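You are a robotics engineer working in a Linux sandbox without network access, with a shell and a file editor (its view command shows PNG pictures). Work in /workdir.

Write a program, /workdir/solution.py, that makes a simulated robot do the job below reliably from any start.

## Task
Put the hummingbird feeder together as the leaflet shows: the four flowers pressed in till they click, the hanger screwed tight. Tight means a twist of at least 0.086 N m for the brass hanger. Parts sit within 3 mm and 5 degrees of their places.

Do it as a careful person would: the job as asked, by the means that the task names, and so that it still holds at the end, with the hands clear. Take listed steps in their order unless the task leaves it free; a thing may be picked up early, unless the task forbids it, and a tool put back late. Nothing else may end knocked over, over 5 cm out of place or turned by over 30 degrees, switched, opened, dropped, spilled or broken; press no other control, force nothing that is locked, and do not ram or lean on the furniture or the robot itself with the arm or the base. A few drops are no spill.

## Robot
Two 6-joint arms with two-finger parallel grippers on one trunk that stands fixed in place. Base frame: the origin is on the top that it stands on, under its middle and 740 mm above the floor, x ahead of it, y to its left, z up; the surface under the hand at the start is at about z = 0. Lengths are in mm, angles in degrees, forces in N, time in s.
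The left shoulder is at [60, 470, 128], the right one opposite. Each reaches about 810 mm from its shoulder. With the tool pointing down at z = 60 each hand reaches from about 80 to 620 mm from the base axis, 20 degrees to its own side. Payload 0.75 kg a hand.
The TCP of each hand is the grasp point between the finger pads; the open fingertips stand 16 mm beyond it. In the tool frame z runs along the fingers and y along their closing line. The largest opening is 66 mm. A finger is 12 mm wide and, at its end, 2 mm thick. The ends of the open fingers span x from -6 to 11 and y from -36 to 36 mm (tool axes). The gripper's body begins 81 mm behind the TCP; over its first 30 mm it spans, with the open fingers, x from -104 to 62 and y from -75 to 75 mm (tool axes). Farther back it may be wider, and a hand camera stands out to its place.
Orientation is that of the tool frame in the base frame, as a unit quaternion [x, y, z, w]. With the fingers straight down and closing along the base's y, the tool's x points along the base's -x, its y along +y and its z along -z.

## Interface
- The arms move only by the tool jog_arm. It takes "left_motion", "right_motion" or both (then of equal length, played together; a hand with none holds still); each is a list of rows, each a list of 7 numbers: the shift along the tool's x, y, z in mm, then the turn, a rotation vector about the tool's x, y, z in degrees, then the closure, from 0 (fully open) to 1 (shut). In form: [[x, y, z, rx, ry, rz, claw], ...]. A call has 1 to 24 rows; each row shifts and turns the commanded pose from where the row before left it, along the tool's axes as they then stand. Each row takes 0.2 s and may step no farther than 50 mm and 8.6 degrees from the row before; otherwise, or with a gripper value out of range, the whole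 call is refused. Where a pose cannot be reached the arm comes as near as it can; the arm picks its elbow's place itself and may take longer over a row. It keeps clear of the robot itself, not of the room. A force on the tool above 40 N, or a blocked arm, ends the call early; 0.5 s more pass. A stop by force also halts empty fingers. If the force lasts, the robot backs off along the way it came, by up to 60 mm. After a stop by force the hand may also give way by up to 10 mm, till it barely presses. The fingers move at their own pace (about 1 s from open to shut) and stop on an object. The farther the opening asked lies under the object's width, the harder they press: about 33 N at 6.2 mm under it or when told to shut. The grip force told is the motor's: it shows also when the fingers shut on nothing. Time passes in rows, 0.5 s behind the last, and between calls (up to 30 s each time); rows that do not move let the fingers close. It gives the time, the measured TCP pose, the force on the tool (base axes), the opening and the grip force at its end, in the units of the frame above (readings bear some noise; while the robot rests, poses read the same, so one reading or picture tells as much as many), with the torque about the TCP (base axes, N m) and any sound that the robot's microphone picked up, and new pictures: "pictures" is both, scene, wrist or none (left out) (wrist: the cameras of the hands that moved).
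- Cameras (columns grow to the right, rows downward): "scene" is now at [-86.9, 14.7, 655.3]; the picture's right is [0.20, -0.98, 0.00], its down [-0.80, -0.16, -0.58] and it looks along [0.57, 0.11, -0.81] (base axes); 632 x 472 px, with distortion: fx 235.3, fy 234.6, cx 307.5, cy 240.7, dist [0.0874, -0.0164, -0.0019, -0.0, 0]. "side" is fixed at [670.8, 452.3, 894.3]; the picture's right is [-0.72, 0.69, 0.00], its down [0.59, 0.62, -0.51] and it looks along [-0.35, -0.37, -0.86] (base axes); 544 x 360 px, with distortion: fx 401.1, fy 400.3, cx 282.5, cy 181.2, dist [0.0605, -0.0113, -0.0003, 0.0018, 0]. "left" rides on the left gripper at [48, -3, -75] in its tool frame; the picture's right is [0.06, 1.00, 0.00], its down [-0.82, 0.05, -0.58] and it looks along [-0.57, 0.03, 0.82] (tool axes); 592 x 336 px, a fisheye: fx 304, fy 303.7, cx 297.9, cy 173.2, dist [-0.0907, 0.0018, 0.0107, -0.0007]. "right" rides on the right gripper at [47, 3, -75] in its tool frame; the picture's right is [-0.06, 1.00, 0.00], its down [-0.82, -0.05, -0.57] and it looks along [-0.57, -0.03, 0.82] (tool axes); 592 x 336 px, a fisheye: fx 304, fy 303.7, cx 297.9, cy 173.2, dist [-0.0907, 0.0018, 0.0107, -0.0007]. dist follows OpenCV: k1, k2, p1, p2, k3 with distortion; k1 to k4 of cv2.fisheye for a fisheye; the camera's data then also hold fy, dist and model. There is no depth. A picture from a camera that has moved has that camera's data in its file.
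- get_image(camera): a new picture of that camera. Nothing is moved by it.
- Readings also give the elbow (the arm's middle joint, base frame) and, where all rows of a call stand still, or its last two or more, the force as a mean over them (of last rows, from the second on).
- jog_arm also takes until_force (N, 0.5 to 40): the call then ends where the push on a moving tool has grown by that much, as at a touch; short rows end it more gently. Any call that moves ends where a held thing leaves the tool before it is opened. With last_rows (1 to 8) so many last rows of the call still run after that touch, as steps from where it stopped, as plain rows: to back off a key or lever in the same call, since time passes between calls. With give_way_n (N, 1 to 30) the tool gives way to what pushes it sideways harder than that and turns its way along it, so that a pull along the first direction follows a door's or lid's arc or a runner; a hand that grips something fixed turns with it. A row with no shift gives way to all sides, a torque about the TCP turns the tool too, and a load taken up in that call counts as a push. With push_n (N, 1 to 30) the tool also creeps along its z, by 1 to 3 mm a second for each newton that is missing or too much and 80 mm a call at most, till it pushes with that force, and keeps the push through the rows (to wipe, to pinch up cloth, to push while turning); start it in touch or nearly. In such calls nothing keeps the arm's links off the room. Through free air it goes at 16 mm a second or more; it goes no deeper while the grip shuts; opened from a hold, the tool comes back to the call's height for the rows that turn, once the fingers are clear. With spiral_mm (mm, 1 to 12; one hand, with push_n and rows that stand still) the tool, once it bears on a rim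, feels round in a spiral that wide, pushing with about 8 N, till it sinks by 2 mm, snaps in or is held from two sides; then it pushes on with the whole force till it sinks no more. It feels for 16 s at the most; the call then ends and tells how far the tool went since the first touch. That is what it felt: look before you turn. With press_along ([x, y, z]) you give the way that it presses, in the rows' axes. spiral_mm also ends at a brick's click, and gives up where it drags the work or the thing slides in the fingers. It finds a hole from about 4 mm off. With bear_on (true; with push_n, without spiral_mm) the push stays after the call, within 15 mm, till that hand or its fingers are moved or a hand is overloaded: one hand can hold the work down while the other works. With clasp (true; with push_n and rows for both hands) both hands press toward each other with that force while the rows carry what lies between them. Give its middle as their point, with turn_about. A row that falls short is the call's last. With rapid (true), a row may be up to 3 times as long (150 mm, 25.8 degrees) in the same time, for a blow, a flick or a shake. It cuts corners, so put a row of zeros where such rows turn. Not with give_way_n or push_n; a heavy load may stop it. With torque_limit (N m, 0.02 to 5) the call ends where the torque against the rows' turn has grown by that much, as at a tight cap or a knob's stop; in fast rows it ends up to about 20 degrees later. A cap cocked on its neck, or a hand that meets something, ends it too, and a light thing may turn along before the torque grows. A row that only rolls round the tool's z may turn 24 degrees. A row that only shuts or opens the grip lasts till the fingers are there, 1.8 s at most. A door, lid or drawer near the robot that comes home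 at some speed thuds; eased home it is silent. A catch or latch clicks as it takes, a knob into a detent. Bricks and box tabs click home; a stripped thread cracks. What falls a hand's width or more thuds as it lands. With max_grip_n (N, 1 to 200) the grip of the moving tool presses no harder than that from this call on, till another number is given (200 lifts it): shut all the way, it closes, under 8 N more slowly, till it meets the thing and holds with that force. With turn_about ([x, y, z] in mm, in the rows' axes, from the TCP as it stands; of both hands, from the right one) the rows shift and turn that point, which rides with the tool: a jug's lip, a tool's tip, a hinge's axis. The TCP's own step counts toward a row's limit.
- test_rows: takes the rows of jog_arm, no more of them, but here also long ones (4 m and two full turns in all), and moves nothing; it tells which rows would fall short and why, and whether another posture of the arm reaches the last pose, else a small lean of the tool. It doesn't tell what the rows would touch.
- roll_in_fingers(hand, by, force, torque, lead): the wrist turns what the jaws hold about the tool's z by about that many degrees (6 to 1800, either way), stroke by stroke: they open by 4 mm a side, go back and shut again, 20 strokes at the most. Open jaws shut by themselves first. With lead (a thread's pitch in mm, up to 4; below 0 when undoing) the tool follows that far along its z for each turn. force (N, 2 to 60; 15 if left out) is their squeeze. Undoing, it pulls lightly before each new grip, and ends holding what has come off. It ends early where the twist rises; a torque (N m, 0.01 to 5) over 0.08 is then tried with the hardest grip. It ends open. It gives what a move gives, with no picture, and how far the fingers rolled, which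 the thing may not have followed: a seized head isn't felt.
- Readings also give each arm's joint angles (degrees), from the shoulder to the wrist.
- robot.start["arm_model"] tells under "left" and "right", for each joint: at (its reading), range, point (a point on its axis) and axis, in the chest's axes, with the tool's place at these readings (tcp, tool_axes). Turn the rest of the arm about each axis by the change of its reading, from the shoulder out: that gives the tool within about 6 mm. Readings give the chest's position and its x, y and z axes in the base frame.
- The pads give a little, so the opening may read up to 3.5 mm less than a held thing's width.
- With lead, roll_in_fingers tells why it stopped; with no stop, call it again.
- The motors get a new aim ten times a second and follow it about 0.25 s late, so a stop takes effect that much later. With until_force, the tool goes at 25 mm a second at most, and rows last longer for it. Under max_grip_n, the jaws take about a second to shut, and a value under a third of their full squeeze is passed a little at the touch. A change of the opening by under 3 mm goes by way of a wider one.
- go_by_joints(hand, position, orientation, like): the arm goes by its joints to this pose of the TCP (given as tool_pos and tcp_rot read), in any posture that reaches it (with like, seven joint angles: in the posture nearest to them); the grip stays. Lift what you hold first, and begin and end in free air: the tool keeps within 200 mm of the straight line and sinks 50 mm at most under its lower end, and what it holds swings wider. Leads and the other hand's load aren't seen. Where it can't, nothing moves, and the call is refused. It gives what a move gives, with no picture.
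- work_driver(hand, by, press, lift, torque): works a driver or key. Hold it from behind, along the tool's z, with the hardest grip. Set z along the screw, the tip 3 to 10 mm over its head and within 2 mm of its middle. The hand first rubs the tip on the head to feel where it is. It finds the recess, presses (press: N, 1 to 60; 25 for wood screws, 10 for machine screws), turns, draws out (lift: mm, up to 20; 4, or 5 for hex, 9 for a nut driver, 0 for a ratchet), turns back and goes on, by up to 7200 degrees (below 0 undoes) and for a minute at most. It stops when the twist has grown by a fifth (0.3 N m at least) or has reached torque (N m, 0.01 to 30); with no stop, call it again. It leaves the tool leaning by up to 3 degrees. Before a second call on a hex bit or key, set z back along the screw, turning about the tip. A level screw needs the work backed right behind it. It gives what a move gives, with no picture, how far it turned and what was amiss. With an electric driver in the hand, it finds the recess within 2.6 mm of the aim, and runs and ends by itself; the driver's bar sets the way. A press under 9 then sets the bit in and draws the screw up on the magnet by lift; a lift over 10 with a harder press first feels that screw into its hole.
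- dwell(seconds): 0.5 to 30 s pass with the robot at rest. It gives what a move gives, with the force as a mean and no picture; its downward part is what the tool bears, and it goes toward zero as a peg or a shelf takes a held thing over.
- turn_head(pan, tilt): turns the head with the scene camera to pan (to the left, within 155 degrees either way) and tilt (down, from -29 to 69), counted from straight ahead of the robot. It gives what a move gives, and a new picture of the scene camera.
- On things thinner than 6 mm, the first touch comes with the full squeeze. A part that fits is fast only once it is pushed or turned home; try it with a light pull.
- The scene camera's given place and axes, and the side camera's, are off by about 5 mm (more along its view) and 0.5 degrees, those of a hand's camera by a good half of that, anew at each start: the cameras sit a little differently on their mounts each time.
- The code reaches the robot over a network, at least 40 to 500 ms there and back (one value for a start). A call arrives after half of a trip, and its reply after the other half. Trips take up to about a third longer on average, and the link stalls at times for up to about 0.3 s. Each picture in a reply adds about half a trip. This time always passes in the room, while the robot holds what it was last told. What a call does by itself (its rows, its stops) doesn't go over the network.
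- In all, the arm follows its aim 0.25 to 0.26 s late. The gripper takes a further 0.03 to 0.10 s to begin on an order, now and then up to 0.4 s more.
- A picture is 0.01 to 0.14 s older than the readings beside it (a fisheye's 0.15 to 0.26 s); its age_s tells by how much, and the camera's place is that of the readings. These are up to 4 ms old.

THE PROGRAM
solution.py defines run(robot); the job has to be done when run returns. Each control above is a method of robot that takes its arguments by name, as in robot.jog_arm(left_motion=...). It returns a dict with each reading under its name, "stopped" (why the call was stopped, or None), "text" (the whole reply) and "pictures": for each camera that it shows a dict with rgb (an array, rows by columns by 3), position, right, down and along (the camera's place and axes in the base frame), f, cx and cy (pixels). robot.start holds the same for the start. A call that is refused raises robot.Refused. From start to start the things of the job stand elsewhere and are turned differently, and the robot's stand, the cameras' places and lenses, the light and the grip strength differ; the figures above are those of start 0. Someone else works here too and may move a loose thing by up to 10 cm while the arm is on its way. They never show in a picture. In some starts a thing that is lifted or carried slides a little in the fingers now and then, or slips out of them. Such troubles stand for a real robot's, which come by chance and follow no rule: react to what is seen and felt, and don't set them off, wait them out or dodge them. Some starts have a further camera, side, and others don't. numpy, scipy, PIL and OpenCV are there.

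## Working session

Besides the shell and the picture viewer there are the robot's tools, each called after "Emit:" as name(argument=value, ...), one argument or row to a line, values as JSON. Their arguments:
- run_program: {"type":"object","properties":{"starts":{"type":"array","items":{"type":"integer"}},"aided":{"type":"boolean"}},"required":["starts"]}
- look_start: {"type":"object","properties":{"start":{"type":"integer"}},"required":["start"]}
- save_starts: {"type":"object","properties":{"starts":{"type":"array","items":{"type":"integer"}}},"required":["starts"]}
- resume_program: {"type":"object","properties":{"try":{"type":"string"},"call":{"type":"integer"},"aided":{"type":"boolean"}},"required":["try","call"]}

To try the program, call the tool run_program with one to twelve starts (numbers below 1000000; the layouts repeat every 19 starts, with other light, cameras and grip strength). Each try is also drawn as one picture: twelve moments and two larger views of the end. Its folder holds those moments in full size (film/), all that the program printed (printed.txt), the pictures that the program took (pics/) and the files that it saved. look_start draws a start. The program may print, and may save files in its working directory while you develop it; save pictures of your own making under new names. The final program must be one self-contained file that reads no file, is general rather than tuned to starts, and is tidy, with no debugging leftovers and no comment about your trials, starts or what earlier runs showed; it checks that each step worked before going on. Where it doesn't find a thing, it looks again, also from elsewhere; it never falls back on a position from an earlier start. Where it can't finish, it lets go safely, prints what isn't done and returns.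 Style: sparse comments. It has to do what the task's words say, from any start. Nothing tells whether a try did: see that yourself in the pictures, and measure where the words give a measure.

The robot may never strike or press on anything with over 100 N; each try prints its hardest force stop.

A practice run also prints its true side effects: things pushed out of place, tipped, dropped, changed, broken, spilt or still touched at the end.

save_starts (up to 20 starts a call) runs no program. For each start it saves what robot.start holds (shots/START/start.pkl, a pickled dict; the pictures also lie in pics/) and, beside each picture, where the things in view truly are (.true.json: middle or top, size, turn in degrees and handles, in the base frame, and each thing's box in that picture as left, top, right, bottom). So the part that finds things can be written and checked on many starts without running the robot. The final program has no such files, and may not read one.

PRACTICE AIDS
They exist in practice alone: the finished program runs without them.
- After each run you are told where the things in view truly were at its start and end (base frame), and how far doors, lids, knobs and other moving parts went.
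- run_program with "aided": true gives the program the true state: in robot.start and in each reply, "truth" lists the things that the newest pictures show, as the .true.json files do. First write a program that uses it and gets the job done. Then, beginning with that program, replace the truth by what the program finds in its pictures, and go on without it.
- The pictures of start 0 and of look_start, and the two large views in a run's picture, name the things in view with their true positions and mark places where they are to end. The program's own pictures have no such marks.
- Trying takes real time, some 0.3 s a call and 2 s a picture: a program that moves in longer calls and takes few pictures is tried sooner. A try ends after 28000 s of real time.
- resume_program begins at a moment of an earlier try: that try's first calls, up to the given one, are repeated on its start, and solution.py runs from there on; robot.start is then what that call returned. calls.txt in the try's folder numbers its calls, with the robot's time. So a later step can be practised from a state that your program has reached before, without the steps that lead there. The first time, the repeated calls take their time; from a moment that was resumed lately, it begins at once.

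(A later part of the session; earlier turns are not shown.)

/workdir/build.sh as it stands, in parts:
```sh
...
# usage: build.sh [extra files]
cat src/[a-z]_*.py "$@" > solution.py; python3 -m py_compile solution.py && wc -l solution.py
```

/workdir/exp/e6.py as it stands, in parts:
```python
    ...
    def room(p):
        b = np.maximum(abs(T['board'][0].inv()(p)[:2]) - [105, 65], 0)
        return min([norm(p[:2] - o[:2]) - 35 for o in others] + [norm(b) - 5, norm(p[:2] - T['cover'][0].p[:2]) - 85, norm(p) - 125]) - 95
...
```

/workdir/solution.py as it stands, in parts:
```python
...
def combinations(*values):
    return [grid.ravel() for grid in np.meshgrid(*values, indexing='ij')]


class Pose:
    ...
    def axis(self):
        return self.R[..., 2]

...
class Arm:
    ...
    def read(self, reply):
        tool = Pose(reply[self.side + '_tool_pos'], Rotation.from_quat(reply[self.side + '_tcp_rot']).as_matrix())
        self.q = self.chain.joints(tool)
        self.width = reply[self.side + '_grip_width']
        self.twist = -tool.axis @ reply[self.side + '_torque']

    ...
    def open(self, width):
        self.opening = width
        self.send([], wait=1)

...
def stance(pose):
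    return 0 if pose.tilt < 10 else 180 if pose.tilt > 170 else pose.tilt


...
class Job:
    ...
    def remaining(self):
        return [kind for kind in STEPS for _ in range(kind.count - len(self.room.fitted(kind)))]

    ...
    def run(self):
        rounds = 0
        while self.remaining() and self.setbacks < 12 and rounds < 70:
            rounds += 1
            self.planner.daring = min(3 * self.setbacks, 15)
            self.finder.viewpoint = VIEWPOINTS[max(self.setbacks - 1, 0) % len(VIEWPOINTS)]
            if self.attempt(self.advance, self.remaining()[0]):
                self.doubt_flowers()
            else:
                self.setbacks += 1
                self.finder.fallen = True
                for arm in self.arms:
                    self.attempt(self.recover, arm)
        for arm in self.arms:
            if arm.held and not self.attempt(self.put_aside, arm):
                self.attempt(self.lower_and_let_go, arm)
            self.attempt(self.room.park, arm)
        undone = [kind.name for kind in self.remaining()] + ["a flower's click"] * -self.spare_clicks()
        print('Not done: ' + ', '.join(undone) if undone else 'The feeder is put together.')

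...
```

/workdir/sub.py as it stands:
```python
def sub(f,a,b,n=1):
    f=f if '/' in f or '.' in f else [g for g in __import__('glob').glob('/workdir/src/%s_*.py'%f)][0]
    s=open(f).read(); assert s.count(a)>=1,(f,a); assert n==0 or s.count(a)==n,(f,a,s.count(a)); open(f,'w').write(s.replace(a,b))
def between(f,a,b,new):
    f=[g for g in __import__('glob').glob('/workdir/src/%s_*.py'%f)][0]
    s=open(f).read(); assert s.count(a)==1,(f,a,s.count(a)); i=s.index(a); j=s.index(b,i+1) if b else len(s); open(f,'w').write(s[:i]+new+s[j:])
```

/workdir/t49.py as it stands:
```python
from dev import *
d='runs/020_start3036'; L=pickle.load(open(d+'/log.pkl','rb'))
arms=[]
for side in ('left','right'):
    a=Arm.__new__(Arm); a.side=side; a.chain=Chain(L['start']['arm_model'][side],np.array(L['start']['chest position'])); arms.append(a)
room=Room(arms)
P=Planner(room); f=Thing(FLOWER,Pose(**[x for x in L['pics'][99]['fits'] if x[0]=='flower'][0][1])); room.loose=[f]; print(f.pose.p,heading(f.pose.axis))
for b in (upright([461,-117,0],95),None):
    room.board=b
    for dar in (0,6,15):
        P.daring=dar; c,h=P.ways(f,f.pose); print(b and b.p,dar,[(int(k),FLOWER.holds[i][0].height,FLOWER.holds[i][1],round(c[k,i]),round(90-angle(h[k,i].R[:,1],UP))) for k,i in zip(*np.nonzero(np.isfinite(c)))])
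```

```bash
cd /workdir && diff -r old/src_020 src; cat mk.sh; timeout 560 ./mk.sh 0.002 1 15 34 10 13 4 16 2 5; grep -h -E "on [0-9]|Not done|TOUCH|Error" v/mock_a.txt v/mock_b.txt | cut -c1-160
```

```text
diff -r old/src_020/e_room.py src/e_room.py
103c103
<         fits = fit(view, BOARD, self.board, **options), search(view, BOARD, [self.board], 20, **options)
---
>         fits = fit(view, BOARD, self.board, **options), search(view, BOARD, [self.board], 45, **options)
diff -r old/src_020/f_plan.py src/f_plan.py
32c32,33
<             yaws, tilts = heading(pose.axis) + np.array([180, 0]), np.array([tilt, -tilt])
---
>             sides, rolls = combinations([1, -1], 0 if placing else np.arange(-30, 31, 5))
>             yaws, tilts = heading(pose.axis) + 90 + 90 * sides, tilt * sides
34c35
<             yaws, tilts = pose.yaw + np.arange(0, 360, 15), np.full(24, tilt)
---
>             yaws, tilts, rolls = pose.yaw + np.arange(0, 360, 15), np.full(24, tilt), np.zeros(24)
36c37
<         R = hand_turn(yaws, leans)
---
>         R = turn(pose.axis, rolls) @ hand_turn(yaws, leans)
40c41,42
<         costs += np.where(abs(leans) < 60, (leans / 14) ** 2, np.inf) + self.daring * self.random.random(costs.shape)
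---
>         costs += np.where(abs(leans) < 60, (leans / 14) ** 2 + abs(rolls) / 1.5, np.inf)
>         costs += self.daring * self.random.random(costs.shape)
diff -r old/src_020/g_job.py src/g_job.py
171,174c171,173
<         pose, line = turned_right(view, thing.kind, found).pose, None
<         self.room.place(thing, upright(pose.p, pose.yaw) if thing.kind is BASIN else pose)
<         if stance(pose) % 180:
<             line = heading(pose.axis) + 90
---
>         pose, spin = turned_right(view, thing.kind, found).pose, 0
>         if stance(pose) % 180 and stance(thing.pose) % 180:
>             spin = heading(pose.axis) - heading(thing.pose.axis)
176,177c175,176
<             line = heading(pose.R[:, 1]) + arm.grip.yaw
<         spin = 0 if line is None else wrap(line - heading(hand.R[:, 1]), 180)
---
>             spin = wrap(heading(pose.R[:, 1]) + arm.grip.yaw - heading(hand.R[:, 1]), 180)
>         self.room.place(thing, upright(pose.p, pose.yaw) if thing.kind is BASIN else pose)
#!/bin/bash
# mk.sh slip shoves starts... : two mock processes, output in v/mock_a.txt, v/mock_b.txt
export OMP_NUM_THREADS=1 OPENBLAS_NUM_THREADS=1; s=$1; h=$2; shift 2; a=(); b=(); i=0
for n in "$@"; do if (( i++ % 2 )); then b+=($n); else a+=($n); fi; done
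python3 -u mock.py $s $h ${a[@]} > v/mock_a.txt 2>&1 &
sleep 1; python3 -u mock.py $s $h ${b[@]} > v/mock_b.txt 2>&1; wait
== end 15 on 8 turned 1638 clock 737 calls 327 pics 149 real 62 bias err 0.39
== end 10 on 8 turned 1628 clock 768 calls 331 pics 159 real 69 bias err 0.42
   TOUCH 172 right table -11.6 [ 320.69 -432.55   18.49] hanger
== end 4 on 8 turned 1637 clock 667 calls 298 pics 141 real 49 bias err 0.39
== end 2 on 8 turned 1631 clock 695 calls 305 pics 144 real 54 bias err 0.4
   TOUCH 42 left cover -6.8 [254.79 421.77  37.22] None
   TOUCH 71 right hanger -3.5 [303.18 -51.88  32.54] None
== end 34 on 8 turned 1630 clock 683 calls 305 pics 145 real 58 bias err 0.32
== end 13 on 8 turned 1653 clock 659 calls 293 pics 133 real 51 bias err 0.67
   TOUCH 187 right table -11.6 [ 199.84 -261.53   20.85] hanger
   TOUCH 190 right table -3.2 [407.66 -42.14  29.06] hanger
   TOUCH 202 left table -11.6 [411.78 -37.24  17.77] hanger
== end 16 on 8 turned 1648 clock 754 calls 332 pics 160 real 59 bias err 0.44
== end 5 on 8 turned 1629 clock 694 calls 311 pics 139 real 53 bias err 0.76
```

```bash
cd /workdir && grep -B3 -E "TOUCH (42|71) " v/mock_b.txt | cut -c1-150; cat build.sh; ./build.sh exp/logger.py && python - <<'E'
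s=open('solution.py').read()
a="(leans / 14) ** 2 + abs(rolls) / 1.5"
assert a in s
s=s.replace(a,"(leans / 14) ** 2 + abs(abs(rolls) - 20) * 3 * (tilt % 180 > 0 and not placing)")
a="min(3 * self.setbacks, 15)"
assert a in s
s=s.replace(a,"min(3 * self.setbacks + 8 * any(stance(t.pose) % 180 > 0 for t in self.room.loose if t.kind is self.remaining()[0]), 15)")
open('solution.py','w').write(s)
E
python -c "
for n in range(3038,3100): 
    if n%19 in (15,10,13,4,16): print(n,n%19,end='; ')"
```

```text
   SLIP OUT cover
   put cover tilt 1 low 4.9 [253.45 422.42   0.  ]
Setback: the left arm stopped: the held thing left the tool
   TOUCH 42 left cover -6.8 [254.79 421.77  37.22] None
   grasp left cover [-0.56  0.2   0.37] lean 0 world 0 q [-14. -14. 146.  -1.  46.   7.]
The cover is in, seen 0.2 mm from its place.
   SHOVE hanger
   TOUCH 71 right hanger -3.5 [303.18 -51.88  32.54] None
#!/bin/bash
# usage: build.sh [extra files]
cat src/[a-z]_*.py "$@" > solution.py; python3 -m py_compile solution.py && wc -l solution.py
1961 solution.py
3044 4; 3050 10; 3053 13; 3055 15; 3056 16; 3063 4; 3069 10; 3072 13; 3074 15; 3075 16; 3082 4; 3088 10; 3091 13; 3093 15; 3094 16; 
```

Emit:
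run_program(
  starts=[3050,3053,3055],
  aided=true,
)

```text
start 3050: the program ran to its end; ended at 804 s after 497 calls; force stops 0; side effects: none; picture: runs/021_start3050/film.png
truly, at the start (base frame, mm): feeder basin middle [364.0, 141.0, 39.0], turned 79.0 degrees; feeder cover middle [356.0, 435.0, 14.0], turned 165.0 degrees; ant guard cup middle [107.0, 106.0, 11.0], turned -176.0 degrees; brass hanger middle [265.0, -272.0, 42.0], turned 140.0 degrees; feeder flower middle [466.0, -219.0, 12.0], turned -164.0 degrees; feeder flower middle [279.0, -37.0, 12.0], turned -86.0 degrees; feeder flower middle [491.0, -27.0, 12.0], turned 52.0 degrees; feeder flower middle [291.0, -66.0, 11.0], turned 11.0 degrees; drying board middle [370.0, -180.0, 14.0], turned -90.0 degrees; feeder leaflet middle [679.0, 297.0, 133.0], turned -88.0 degrees
truly, at the end (base frame, mm): feeder basin middle [224.0, -29.0, 39.0], turned 1.0 degrees; feeder cover middle [224.0, -30.0, 34.0], turned 61.0 degrees; ant guard cup middle [224.0, -29.0, 59.0], turned 158.0 degrees; brass hanger middle [224.0, -29.0, 111.0], turned -150.0 degrees; feeder flower middle [182.0, -7.0, 35.0], turned -152.0 degrees; feeder flower middle [201.0, -72.0, 35.0], turned -172.0 degrees; feeder flower middle [266.0, -54.0, 35.0], turned 115.0 degrees; feeder flower middle [248.0, 12.0, 35.0], turned -23.0 degrees; drying board middle [371.0, -181.0, 14.0], turned -90.0 degrees; feeder leaflet middle [679.0, 297.0, 133.0], turned -88.0 degrees
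The cover is in, seen 0.7 mm from its place.
The flower is in, seen 0.7 mm from its place.
Setback: the flower is not where it was
The flower is in, seen 0.9 mm from its place.
The flower is in, seen 1.2 mm from its place.
The flower is in, seen 0.9 mm from its place.
The ant guard cup is in, seen 1.3 mm from its place.
The hanger is in, seen 0.4 mm from its place.
The feeder is put together.

start 3053: the program ran to its end; ended at 663 s after 437 calls; force stops 0; side effects: none; picture: runs/021_start3053/film.png
truly, at the start (base frame, mm): feeder basin middle [313.0, 139.0, 39.0], turned 23.0 degrees; feeder cover middle [491.0, 415.0, 14.0], turned -10.0 degrees; ant guard cup middle [211.0, 311.0, 11.0], turned 120.0 degrees; brass hanger middle [408.0, -320.0, 42.0], turned 164.0 degrees; feeder flower middle [251.0, -240.0, 12.0], turned -22.0 degrees; feeder flower middle [516.0, -50.0, 12.0], turned -75.0 degrees; feeder flower middle [301.0, -316.0, 11.0], turned 151.0 degrees; feeder flower middle [537.0, 72.0, 12.0], turned -102.0 degrees; drying board middle [370.0, -180.0, 14.0], turned -90.0 degrees; feeder leaflet middle [712.0, 185.0, 133.0], turned -90.0 degrees
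truly, at the end (base frame, mm): feeder basin middle [199.0, 0.0, 39.0], turned -18.0 degrees; feeder cover middle [198.0, 0.0, 34.0], turned -78.0 degrees; ant guard cup middle [198.0, 0.0, 59.0], turned 50.0 degrees; brass hanger middle [199.0, 0.0, 111.0], turned -149.0 degrees; feeder flower middle [208.0, -47.0, 35.0], turned 122.0 degrees; feeder flower middle [188.0, 47.0, 35.0], turned -145.0 degrees; feeder flower middle [245.0, 10.0, 35.0], turned 49.0 degrees; feeder flower middle [151.0, -9.0, 35.0], turned -38.0 degrees; drying board middle [370.0, -180.0, 14.0], turned -90.0 degrees
The cover is in, seen 0.8 mm from its place.
The flower is in, seen 0.5 mm from its place.
The flower is in, seen 0.8 mm from its place.
The flower is in, seen 1.3 mm from its place.
The flower is in, seen 0.7 mm from its place.
The ant guard cup is in, seen 0.6 mm from its place.
The hanger is in, seen 0.7 mm from its place.
The feeder is put together.

start 3055: the program ran to its end; ended at 773 s after 435 calls; force stops 0; side effects: none; picture: runs/021_start3055/film.png
truly, at the start (base frame, mm): feeder basin middle [422.0, 172.0, 39.0], turned 172.0 degrees; feeder cover middle [256.0, 422.0, 14.0], turned 160.0 degrees; ant guard cup middle [160.0, 174.0, 11.0], turned -150.0 degrees; brass hanger middle [235.0, -156.0, 42.0], turned -8.0 degrees; feeder flower middle [555.0, -47.0, 11.0], turned 31.0 degrees; feeder flower middle [305.0, -54.0, 12.0], turned 5.0 degrees; feeder flower middle [442.0, -315.0, 12.0], turned 79.0 degrees; feeder flower middle [211.0, -212.0, 12.0], turned 140.0 degrees; drying board middle [466.0, -121.0, 14.0], turned -85.0 degrees; feeder leaflet middle [672.0, 231.0, 133.0], turned -91.0 degrees
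truly, at the end (base frame, mm): feeder basin middle [227.0, -14.0, 39.0], turned -142.0 degrees; feeder cover middle [228.0, -14.0, 34.0], turned -175.0 degrees; ant guard cup middle [227.0, -14.0, 59.0], turned -123.0 degrees; brass hanger middle [227.0, -14.0, 111.0], turned 37.0 degrees; feeder flower middle [223.0, 34.0, 35.0], turned 120.0 degrees; feeder flower middle [275.0, -10.0, 35.0], turned 87.0 degrees; feeder flower middle [180.0, -19.0, 35.0], turned 113.0 degrees; feeder flower middle [232.0, -62.0, 35.0], turned -161.0 degrees; drying board middle [465.0, -120.0, 14.0], turned -85.0 degrees
The cover is in, seen 0.5 mm from its place.
The flower is in, seen 1.7 mm from its place.
The flower is in, seen 0.7 mm from its place.
Setback: the left arm stopped: stopped in row 4 (left hand): the held thing left the tool; the commanded pose is now the measured one
The flower is in, seen 1.4 mm from its place.
The flower is in, seen 0.7 mm from its place.
The ant guard cup is in, seen 1.0 mm from its place.
The hanger is in, seen 0.2 mm from its place.
The feeder is put together.
```

```bash
cd /workdir && for r in 3050 3053 3055; do echo == $r; grep -n -E "SETBACK|register -> flower|plan ->|close_on|set_down|mount |>>|find_board|check_hold|line ->" runs/021_start$r/notes.txt | cut -c1-230 | grep -E -B2 -A5 "close_on \w+ flower<.* t7[0-9]|SETBACK" ; done
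```

```text
== 3050
199:[117 189s p48]    line -> right <193.7 -154.3 99.3 y-120 t178.7> err [ 0.2 -0.7 -0.7 -0.3  0.2 -0.1] F [-1.1 -0.2 -4.2]
211:[122 200s p51]  plan -> 1 (grip22 -30) <166.0 -65.4 23.0 y0 t0.0> <169.8 -58.8 51.7 y-120 t150.0> True
216:[124 207s p52]   SETBACK the flower is not where it was
221:[126 211s p52]   line -> right <278.2 -21.2 126.2 y135 t155.4> err [ 1.3 -1.2 -2.3 -0.2  0.1 -0.6] F [ -4.5 -13.5  -2.2]
228:[130 221s p54]    register -> flower<293.4 -77.4 6.1 y156 t68.9> (true [291. -66.  11.] 11.00 75 (-9.00 31.00) err [-1.6 -0.4 -1.1])
230:[130 221s p54]  plan -> 0 (grip22 -40) <225.1 -98.6 23.0 y0 t0.0> <229.4 -91.0 50.2 y-120 t140.0> True
235:[134 237s p55]   line -> left <292.6 -44.7 45.0 y120 t147.1> err [ 0.  -0.4 -0.6  0.   0.1  0. ] F [-4.3  7.1  0.8]
237:[136 239s p56]   line -> left <290.5 -56.2 26.6 y122 t147.1> err [3.2 0.5 1.7 0.1 0.1 0. ] F [-4.   7.3  2.4]
--
241:[140 243s p57]   line -> left <290.4 -56.1 26.4 y122 t147.1> err [ 1.6 -0.4  1.7 -0.4 -0.4  0.1] F [ 1.7 -0.9  6.1]
242:[141 245s p57]   line -> left <290.4 -56.1 26.4 y122 t147.1> err [ 1.3 -0.2  1.7 -0.1 -0.1  0.3] F [-1.2  4.9  4.2]
243:[141 245s p57]  close_on left flower<293.7 -79.3 11.4 y164 t75.9>
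246:[143 248s p57]   line -> left <290.3 -56.1 45.9 y123 t147.1> err [-3.   1.4 -4.7  0.6  0.5 -0.6] F [ 0.2  0.1 -4.5]
247:[144 248s p58]  check_hold -> p58 flower fit<290.6 -78.8 25.5 y158 t72.7> 0.95/80 in hand <-13.4 -0.7 25.6 y-1 t135.7> w 26.60
248:[144 248s p58]  plan -> 0 (grip22 -45) <341.8 60.7 7.4 y-90 t74.0> <318.9 60.7 23.6 y180 t151.0> False
249:[144 248s p58]  set_down left <341.8 60.7 7.4 y-90 t74.0> <318.9 60.7 23.6 y180 t151.0>
251:[146 254s p59]   check_hold -> p59 flower fit<339.9 62.5 26.1 y-179 t74.2> 0.99/84 in hand <-13.1 -0.5 25.3 y-0 t135.6> w 26.60
--
313:[186 329s p71]   line -> left <325.3 65.0 25.1 y-177 t159.5> err [ 1.5 -0.2  0.7 -0.3 -0.1 -0.1] F [ 4.3 -5.5 -2.3]
314:[187 330s p71]   line -> left <325.3 65.0 25.1 y-177 t159.5> err [-0.2  0.3  0.4 -0.1  0.  -0.1] F [ 5.4 -5.3 -1.6]
315:[187 330s p71]  close_on left flower<342.1 61.5 10.3 y-94 t74.5>
318:[189 333s p71]   line -> left <324.8 65.3 45.6 y-177 t159.4> err [-0.3 -0.9  0.9  0.1  0.2 -0.1] F [ 1.3 -1.  -3.9]
319:[190 333s p72]  check_hold -> p72 flower fit<341.5 60.8 31.8 y-94 t74.5> 0.87/77 in hand <-18.5 -0.2 13.3 y-84 t98.9> w 26.70
320:[190 333s p72]  plan -> 0 (grip22 -80) <270.7 208.2 7.4 y180 t74.0> <270.7 224.8 23.0 y90 t174.0> False
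321:[190 333s p72]  set_down left <270.7 208.2 7.4 y180 t74.0> <270.7 224.8 23.0 y90 t174.0>
323:[192 340s p73]   check_hold -> p73 flower fit<270.7 208.5 27.5 y170 t73.7> 0.89/78 in hand <-18.6 -0.3 13.4 y-83 t99.2> w 26.70
--
349:[210 372s p78]   line -> left <274.5 231.8 24.8 y108 t142.7> err [ 1.8  0.9  1.8 -0.1 -0.1  0.3] F [ 0.5 10.6 18.7]
350:[211 374s p78]   line -> left <274.5 231.8 24.8 y108 t142.7> err [ 1.7  1.1  1.7 -0.2 -0.4  0. ] F [-1.8 10.5 20.6]
351:[211 374s p78]  close_on left flower<271.7 207.8 9.9 y45 t75.6>
354:[213 377s p78]   line -> left <278.5 231.8 44.2 y108 t142.6> err [-4.7 -3.7 -4.6  0.4  0.5 -1. ] F [-0.2  0.2 -4.9]
355:[214 377s p79]  check_hold -> p79 flower fit<275.2 199.2 24.5 y95 t71.7> 0.96/82 in hand <-16.5 3.4 27.9 y23 t138.4> w 26.50
356:[214 377s p79]  plan -> 0 (grip22 -40) <231.5 37.1 23.0 y0 t0.0> <239.1 41.4 50.2 y-150 t140.0> True
357:[214 377s p79]  mount left <231.5 37.1 23.0 y0 t0.0> <239.1 41.4 50.2 y-150 t140.0>
362:[218 388s p81]      check_hold -> p80 flower fit<226.6 34.5 47.9 y-169 t0.7> 0.99/81 in hand <-16.0 3.5 26.9 y23 t138.1> w 26.50
== 3053
284:[173 261s p68]   line -> right <302.6 -325.8 24.4 y-126 t139.0> err [ 1.3 -1.3  1.7  0.2 -0.3 -0.2] F [-5.2 -8.2 19.2]
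285:[174 262s p68]   line -> right <302.6 -325.8 24.4 y-126 t139.0> err [ 1.3 -1.3  1.7  0.1 -0.3 -0.2] F [-3.9 -8.8 19.2]
286:[174 262s p68]  close_on right flower<306.8 -301.4 9.2 y-109 t74.1>
289:[176 264s p68]   line -> right <306.3 -327.3 44.0 y-126 t139.3> err [-2.6  4.  -4.  -0.4  0.4  1. ] F [ 0.  -0.2 -3.7]
290:[177 264s p69]  check_hold -> p69 flower fit<311.3 -300.9 36.4 y-8 t98.0> 0.52/44 in hand <-16.7 0.0 17.1 y-64 t117.9> w 26.80
291:[177 264s p69]  plan -> 1 (grip22 -60) <200.6 -285.3 7.4 y-120 t74.0> <183.1 -275.2 23.8 y150 t166.0> False
292:[177 264s p69]  set_down right <200.6 -285.3 7.4 y-120 t74.0> <183.1 -275.2 23.8 y150 t166.0>
294:[179 272s p70]   check_hold -> p70 flower fit<198.7 -283.1 14.6 y-144 t54.2> 0.94/77 in hand <-14.3 0.3 28.0 y-60 t137.3> w 26.80
--
314:[191 298s p73]   line -> right <169.8 -261.3 41.4 y158 t142.8> err [ 0.7  0.4  0.3  0.3 -0.  -0.3] F [-0.4  0.9  1.5]
316:[193 300s p74]   line -> right <179.2 -270.1 24.2 y158 t142.8> err [-0.2  0.2  1.2  0.3 -0.1  0.2] F [-0.5  1.6  1.8]
318:[194 300s p75]  close_on right flower<199.2 -284.2 9.1 y92 t75.6>
321:[196 303s p75]   line -> right <179.2 -270.8 44.4 y158 t142.7> err [-0.2  0.7  0.4 -0.3  0.  -0.1] F [-0.1  0.1 -3.5]
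322:[197 303s p76]  check_hold -> p76 flower fit<199.4 -284.3 28.8 y97 t73.3> 0.97/83 in hand <-10.4 0.6 27.6 y36 t143.0> w 26.90
323:[197 303s p76]  plan -> 1 (grip22 -35) <261.6 36.8 23.0 y0 t0.0> <268.7 32.7 51.0 y150 t145.0> True
324:[197 303s p76]  mount right <261.6 36.8 23.0 y0 t0.0> <268.7 32.7 51.0 y150 t145.0>
329:[201 311s p78]      check_hold -> p77 flower fit<260.3 35.8 47.1 y119 t5.0> 0.87/74 in hand <-8.5 1.1 27.8 y34 t147.9> w 27.10
== 3055
326:[195 339s p78]   line -> left <541.7 -43.7 23.5 y124 t138.5> err [ 0.9 -0.2  2.9 -0.3 -0.2  0.1] F [-2.8  4.   7.2]
327:[196 340s p78]   line -> left <541.7 -43.7 23.5 y124 t138.5> err [ 0.9 -0.3  2.9 -0.2 -0.3  0.1] F [ 0.6 -1.6  7.7]
328:[196 340s p78]  close_on left flower<539.2 -37.2 8.3 y21 t73.6>
331:[198 343s p78]    >> stopped in row 4 (left hand): the held thing left the tool; the commanded pose is now the measured one
332:[198 343s p78]    SETBACK the left arm stopped: stopped in row 4 (left hand): the held thing left the tool; the commanded pose is now the measured one
338:[201 349s p78]   line -> left <511.9 -31.8 69.9 y124 t139.5> err [ 2.4  0.1  8.2 -0.8 -0.6  0.2] F [  9.1 -10.6  -1.4]
346:[206 361s p80]    register -> flower<571.0 -38.3 6.8 y178 t75.2> (true [566. -33.  11.] 46.00 74 (-9.00 31.00) err [-4.1  2.6 -1.7])
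348:[206 361s p80]  plan -> 0 (grip22 -40) <208.0 42.4 23.0 y0 t0.0> <212.4 49.9 50.2 y-120 t140.0> True
353:[210 377s p81]   line -> left <536.5 -20.7 41.9 y133 t143.9> err [0.7 0.4 0.7 0.1 0.1 0.2] F [-7.6 10.   0.5]
355:[212 380s p82]   line -> left <547.9 -26.6 24.1 y132 t143.9> err [ 1.4  1.9  0.5 -0.1 -0.   0.4] F [-10.3  10.    0.3]
357:[214 382s p83]   line -> left <547.9 -26.4 24.1 y131 t143.9> err [ 0.9  0.2  1.  -0.   0.3  0. ] F [-10.2  10.7   0.9]
358:[215 383s p83]   line -> left <547.9 -26.4 24.1 y131 t143.9> err [ 1.1  0.7 -0.3 -0.1  0.   0.1] F [ 10.9 -12.4  -1.1]
359:[215 383s p83]  close_on left flower<567.5 -40.4 8.4 y-166 t74.1>
362:[217 386s p83]   line -> left <548.9 -24.7 42.0 y132 t143.9> err [ 0.6 -0.1  0.3  0.   0.   0. ] F [-0.1  0.8 -4.3]
363:[218 386s p84]  check_hold -> p84 flower fit<569.1 -40.7 27.9 y-169 t72.6> 0.99/77 in hand <-12.5 -1.4 26.2 y-36 t141.8> w 26.60
364:[218 386s p84]  plan -> 0 (grip22 -40) <208.0 42.4 23.0 y0 t0.0> <214.2 48.5 50.2 y-135 t140.0> True
365:[218 386s p84]  mount left <208.0 42.4 23.0 y0 t0.0> <214.2 48.5 50.2 y-135 t140.0>
370:[222 398s p86]      check_hold -> p85 flower fit<203.8 44.8 45.8 y-104 t5.7> 0.75/57 in hand <-10.4 -1.3 26.9 y-34 t147.8> w 26.60
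```

```bash
cd /workdir && sed -n '55,63p;208,228p' runs/021_start3050/notes.txt | cut -c1-220; python show.py runs/021_start3050 16 52 54 55
```

```text
[34 56s p15]    register -> flower<489.7 -27.2 -1.5 y35 t0.5> (true [491. -27.  12.] 52.00 0 (0.00 24.00) err [-0.7  0.1 -1.1])
[34 56s p15]   inspect [285. -66.  12.] (flower hanger)
[35 59s p15]    travel -> right <248.1 -133.5 140.9 y-119 t170.0> err [ 0.5  0.9 -1.7 -0.1 -0.1  0.1] [ 60.6   1.1 106.2   0.6  62.5   1. ]
[36 59s p16]    recognise -> [279. -30.  16.] (p16 flower fit<277.9 -38.0 0.2 y40 t0.3> 0.98/49)
[36 59s p16]    register -> flower<277.9 -38.0 0.2 y40 t0.3> (true [279. -37.  12.] -86.00 0 (0.00 24.00) err [-0.5 -0.6  0.6])
[36 59s p16]    recognise -> [288. -66.  16.] (p16 flower fit<294.7 -74.9 1.9 y174 t51.8> 0.88/35)
[36 59s p16]    register -> flower<294.7 -74.9 1.9 y174 t51.8> (true [291. -66.  11.] 11.00 75 (-9.00 31.00) err [-1.3 -0.2 -1.9])
[36 59s p16]  basin_spot -> [ 180. -120.    0.] 53.96 175.95
[36 59s p16]  basin_spot -> [ 180. -120.    0.] 53.96 175.95
[120 195s p50]   travel -> left <300.0 470.0 228.1 y180 t180.0> err [ 0.6  0.5  0.5  0.  -0.3  0.1] [ -1.3 -22.6 112.8   3.6  88.8  -0.5]
[121 198s p50]   travel -> right <300.0 -470.0 228.1 y180 t180.0> err [ 2.1  0.3  0.2  0.  -0.1  0.3] [ -0.2 -22.3 112.    0.8  90.    1. ]
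[122 200s p51]  basin_spot -> [230.  60.   0.] 51.60 56.29
[122 200s p51]  plan -> 1 (grip22 -30) <166.0 -65.4 23.0 y0 t0.0> <169.8 -58.8 51.7 y-120 t150.0> True
[122 200s p51]  reach_for right flower<294.7 -74.9 1.9 y174 t51.8> grip22 <288.7 -57.6 25.3 y135 t154.8>
[123 207s p51]   travel -> right <287.2 -32.1 79.6 y135 t154.8> err [-4.1  1.1  6.2  0.5 -0.1  0.4] [ 67.2  48.9  43.1 -10.7 109.7 113.8]
[124 207s p52]   locate -> p52 flower fit<295.2 -75.7 -1.2 y161 t51.7> 0.49/33
[124 207s p52]   forget flower<294.7 -74.9 1.9 y174 t51.8>
[124 207s p52]   SETBACK the flower is not where it was
[124 207s p52] recover left
[124 207s p52] recover right
[124 207s p52]  let_go right
[125 209s p52]   open -> right 46 45.50
[126 211s p52]   line -> right <278.2 -21.2 126.2 y135 t155.4> err [ 1.3 -1.2 -2.3 -0.2  0.1 -0.6] F [ -4.5 -13.5  -2.2]
[126 211s p52] advance flower
[126 211s p52]  survey flower
[127 216s p52]   travel -> right <300.0 -470.0 228.1 y180 t180.0> err [ 2.3 -1.4  1.3 -0.3  0.1  0. ] [ -0.3 -22.2 111.8   0.5  90.2   1.1]
[128 217s p53]   inspect [285. -60.  12.] (flower hanger)
[129 221s p53]    travel -> right <248.5 -127.7 140.9 y-119 t170.0> err [-1.6  1.4  0.1  0.1  0.1  0.7] [ 61.1   1.8 105.    1.   63.    0.5]
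[130 221s p54]    recognise -> [288. -66.  16.] (p54 flower fit<293.4 -77.4 6.1 y156 t68.9> 0.95/41)
[130 221s p54]    register -> flower<293.4 -77.4 6.1 y156 t68.9> (true [291. -66.  11.] 11.00 75 (-9.00 31.00) err [-1.6 -0.4 -1.1])
```

View /workdir/v/s.png

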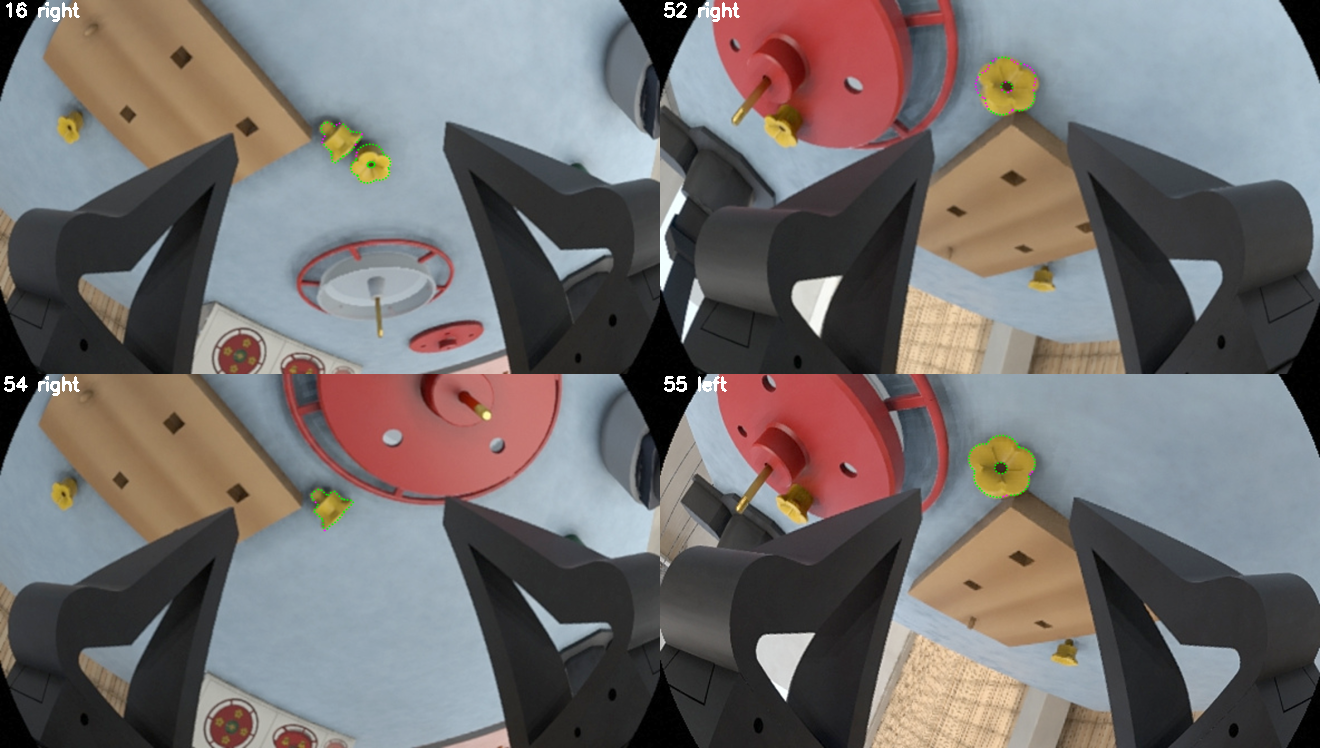

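```bash
cd /workdir && python - <<'E'
from sub import *
sub('f',"np.arange(-30, 31, 5))","np.arange(-20, 21, 5))")
sub('f',"(leans / 14) ** 2 + abs(rolls) / 1.5","(leans / 14) ** 2 + 20 * np.sqrt(abs(rolls))")
E
python t49.py; ./build.sh && python t38.py; sed -n 26,58p src/f_plan.py
```

```text
[543.41 -34.39   6.42] -48.39567455116367
[ 461. -117.    0.] 0 [(0, 12.5, 110, 19, 0), (0, 12.5, 115, 21, 0), (0, 12.5, 120, 25, 0), (0, 12.5, 125, 92, -10)]
[ 461. -117.    0.] 6 [(0, 12.5, 110, 19, 0), (0, 12.5, 115, 23, 0), (0, 12.5, 120, 26, 0), (0, 12.5, 125, 95, -10), (1, 21.5, -80, 106, -19), (1, 21.5, -75, 104, -19), (1, 21.5, -70, 103, -19), (1, 21.5, 70, 101, 19), (1, 21.5, 75, 102, 19)]
[ 461. -117.    0.] 15 [(0, 12.5, 110, 28, 0), (0, 12.5, 115, 19, 0), (0, 12.5, 120, 22, 0), (0, 12.5, 125, 102, -10), (1, 21.5, -90, 101, -19), (1, 21.5, -85, 100, -19), (1, 21.5, -80, 112, -19), (1, 21.5, -75, 109, -19), (1, 21.5, -70, 98, -19), (1, 21.5, 70, 100, 19), (1, 21.5, 75, 104, 19), (1, 21.5, 80, 108, 19), (1, 21.5, 85, 108, 19), (1, 21.5, 90, 115, 19), (1, 12.5, 105, 125, 19)]
None 0 [(0, 12.5, 110, 9, 0), (0, 12.5, 115, 10, 0), (0, 12.5, 120, 14, 0), (0, 12.5, 125, 82, -10)]
None 6 [(0, 12.5, 110, 9, 0), (0, 12.5, 115, 14, 0), (0, 12.5, 120, 18, 0), (0, 12.5, 125, 84, -10), (1, 21.5, -80, 97, -19), (1, 21.5, -75, 98, -19), (1, 21.5, -70, 97, -19), (1, 21.5, 70, 97, 19), (1, 21.5, 75, 94, 19)]
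None 15 [(0, 12.5, 110, 12, 0), (0, 12.5, 115, 24, 0), (0, 12.5, 120, 26, 0), (0, 12.5, 125, 97, -10), (1, 21.5, -90, 99, -19), (1, 21.5, -85, 103, -19), (1, 21.5, -80, 97, -19), (1, 21.5, -75, 99, -19), (1, 21.5, -70, 99, -19), (1, 21.5, 70, 106, 19), (1, 21.5, 75, 100, 19), (1, 21.5, 80, 101, 19), (1, 21.5, 85, 107, 19), (1, 21.5, 90, 100, 19), (1, 12.5, 105, 101, 19)]
1823 solution.py
Counter({110: 60, 120: 3})
        return grip.opening - (grip.opening - grip.width) * self.daring / 35

    def ways(self, thing, pose, placing=False, back=60):
        """By arm and hold: the cost of the easiest hand that has the thing at this pose, and that hand."""
        kind, tilt = thing.kind, stance(pose)
        if tilt % 180:
            sides, rolls = combinations([1, -1], 0 if placing else np.arange(-20, 21, 5))
            yaws, tilts = heading(pose.axis) + 90 + 90 * sides, tilt * sides
        else:
            yaws, tilts, rolls = pose.yaw + np.arange(0, 360, 15), np.full(24, tilt), np.zeros(24)
        leans = wrap(np.array([[lean] for _, lean in kind.holds]) + tilts)
        R = turn(pose.axis, rolls) @ hand_turn(yaws, leans)
        hands = Pose([hand_on(grip, pose, turns).p for (grip, _), turns in zip(kind.holds, R)], R)
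        chains = [arm.chain for arm in self.room.arms]
        costs = np.array([(chain.strain(hands) + chain.strain(hands.backed(back))) / 2 for chain in chains])
        costs += np.where(abs(leans) < 60, (leans / 14) ** 2 + 20 * np.sqrt(abs(rolls)), np.inf)
        costs += self.daring * self.random.random(costs.shape)
        for grip in kind.grips:
            rows = np.array([[other is grip] for other, _ in kind.holds])
            if grip.yaw is not None and not placing and (grip is RING or not tilt):
                costs[:, rows & (abs(wrap(yaws - heading(pose.R[:, 1]) + 90 - grip.yaw, 180)) > 14)] = np.inf
            rows = rows & np.isfinite(costs).any(axis=0)
            if rows.any():
                gaps = self.room.gaps(hands[rows], hand_balls(self.opening(grip), grip.width), thing)
                costs[:, rows] += np.where((gaps[:, 0] > -1.5) & (gaps[:, 1:].min(axis=1) > -self.daring / 3),
                                           12 * np.exp(-excess(gaps[:, 1:]) / 5).sum(axis=1) + grip.cost, np.inf)
        return costs.min(axis=2), hands[np.arange(len(leans)), costs.argmin(axis=2)]

    def can_take(self, thing):
        return np.isfinite(self.ways(thing, thing.pose)[0].min())

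    def free_spots(self, thing):
        """A few well spread places with room for the thing and a leaning hand."""
```

```bash
cd /workdir && python - <<'E'
from sub import *
sub('f',"""            sides, rolls = combinations(""","""            # As a last resort the hand may be rolled about a lying part's axis.
            sides, rolls = combinations(""")
E
./build.sh && python t38.py; rm -rf old/src_022; cp -r src old/src_022; cp solution.py old/solution_022.py; grep -n -E "open\(|pickle|print" solution.py
```

```text
1824 solution.py
Counter({110: 60, 120: 3})
465:    footprint: tuple    # radii between which it shows its colour from above
507:             outline=[(70, 0), (95, 15), (75, 31), (5, 78)], footprint=(86, 98), marks=(12,), period=60,
512:             outline=[(75, 0), (75, PLATE_TOP), (17, 28)], footprint=(0, 70), marks=(12,), period=90,
517:              outline=[(5, 0), (10, 9), (15, 19), (15, 24)], footprint=(0, 11), marks=(16,), period=72,
524:           outline=[(21, 0), (24, 22)], footprint=(0, 20), marks=(14,), period=20,
532:              outline=[(9, 0), (9, 25), (5, 42), (17, 66), (12, 83)], footprint=(0, 8), marks=(12, 66), period=180,
841:    def open(self, width):
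1042:        inner, outer = kind.footprint
1451:        print('Not done: ' + ', '.join(undone) if undone else 'The feeder is put together.')
1459:            print('A click is lacking.')
1470:            print('Setback:', setback)
1557:        arm.open(0)
1618:        arm.open(max(arm.grip.opening, min(arm.width + 10, OPENING) * (arm.opening == 0)))
1757:        print(f'The {thing.kind.name} is in, seen {norm(off):.1f} mm from its place.')
1782:            arm.open(50)
```

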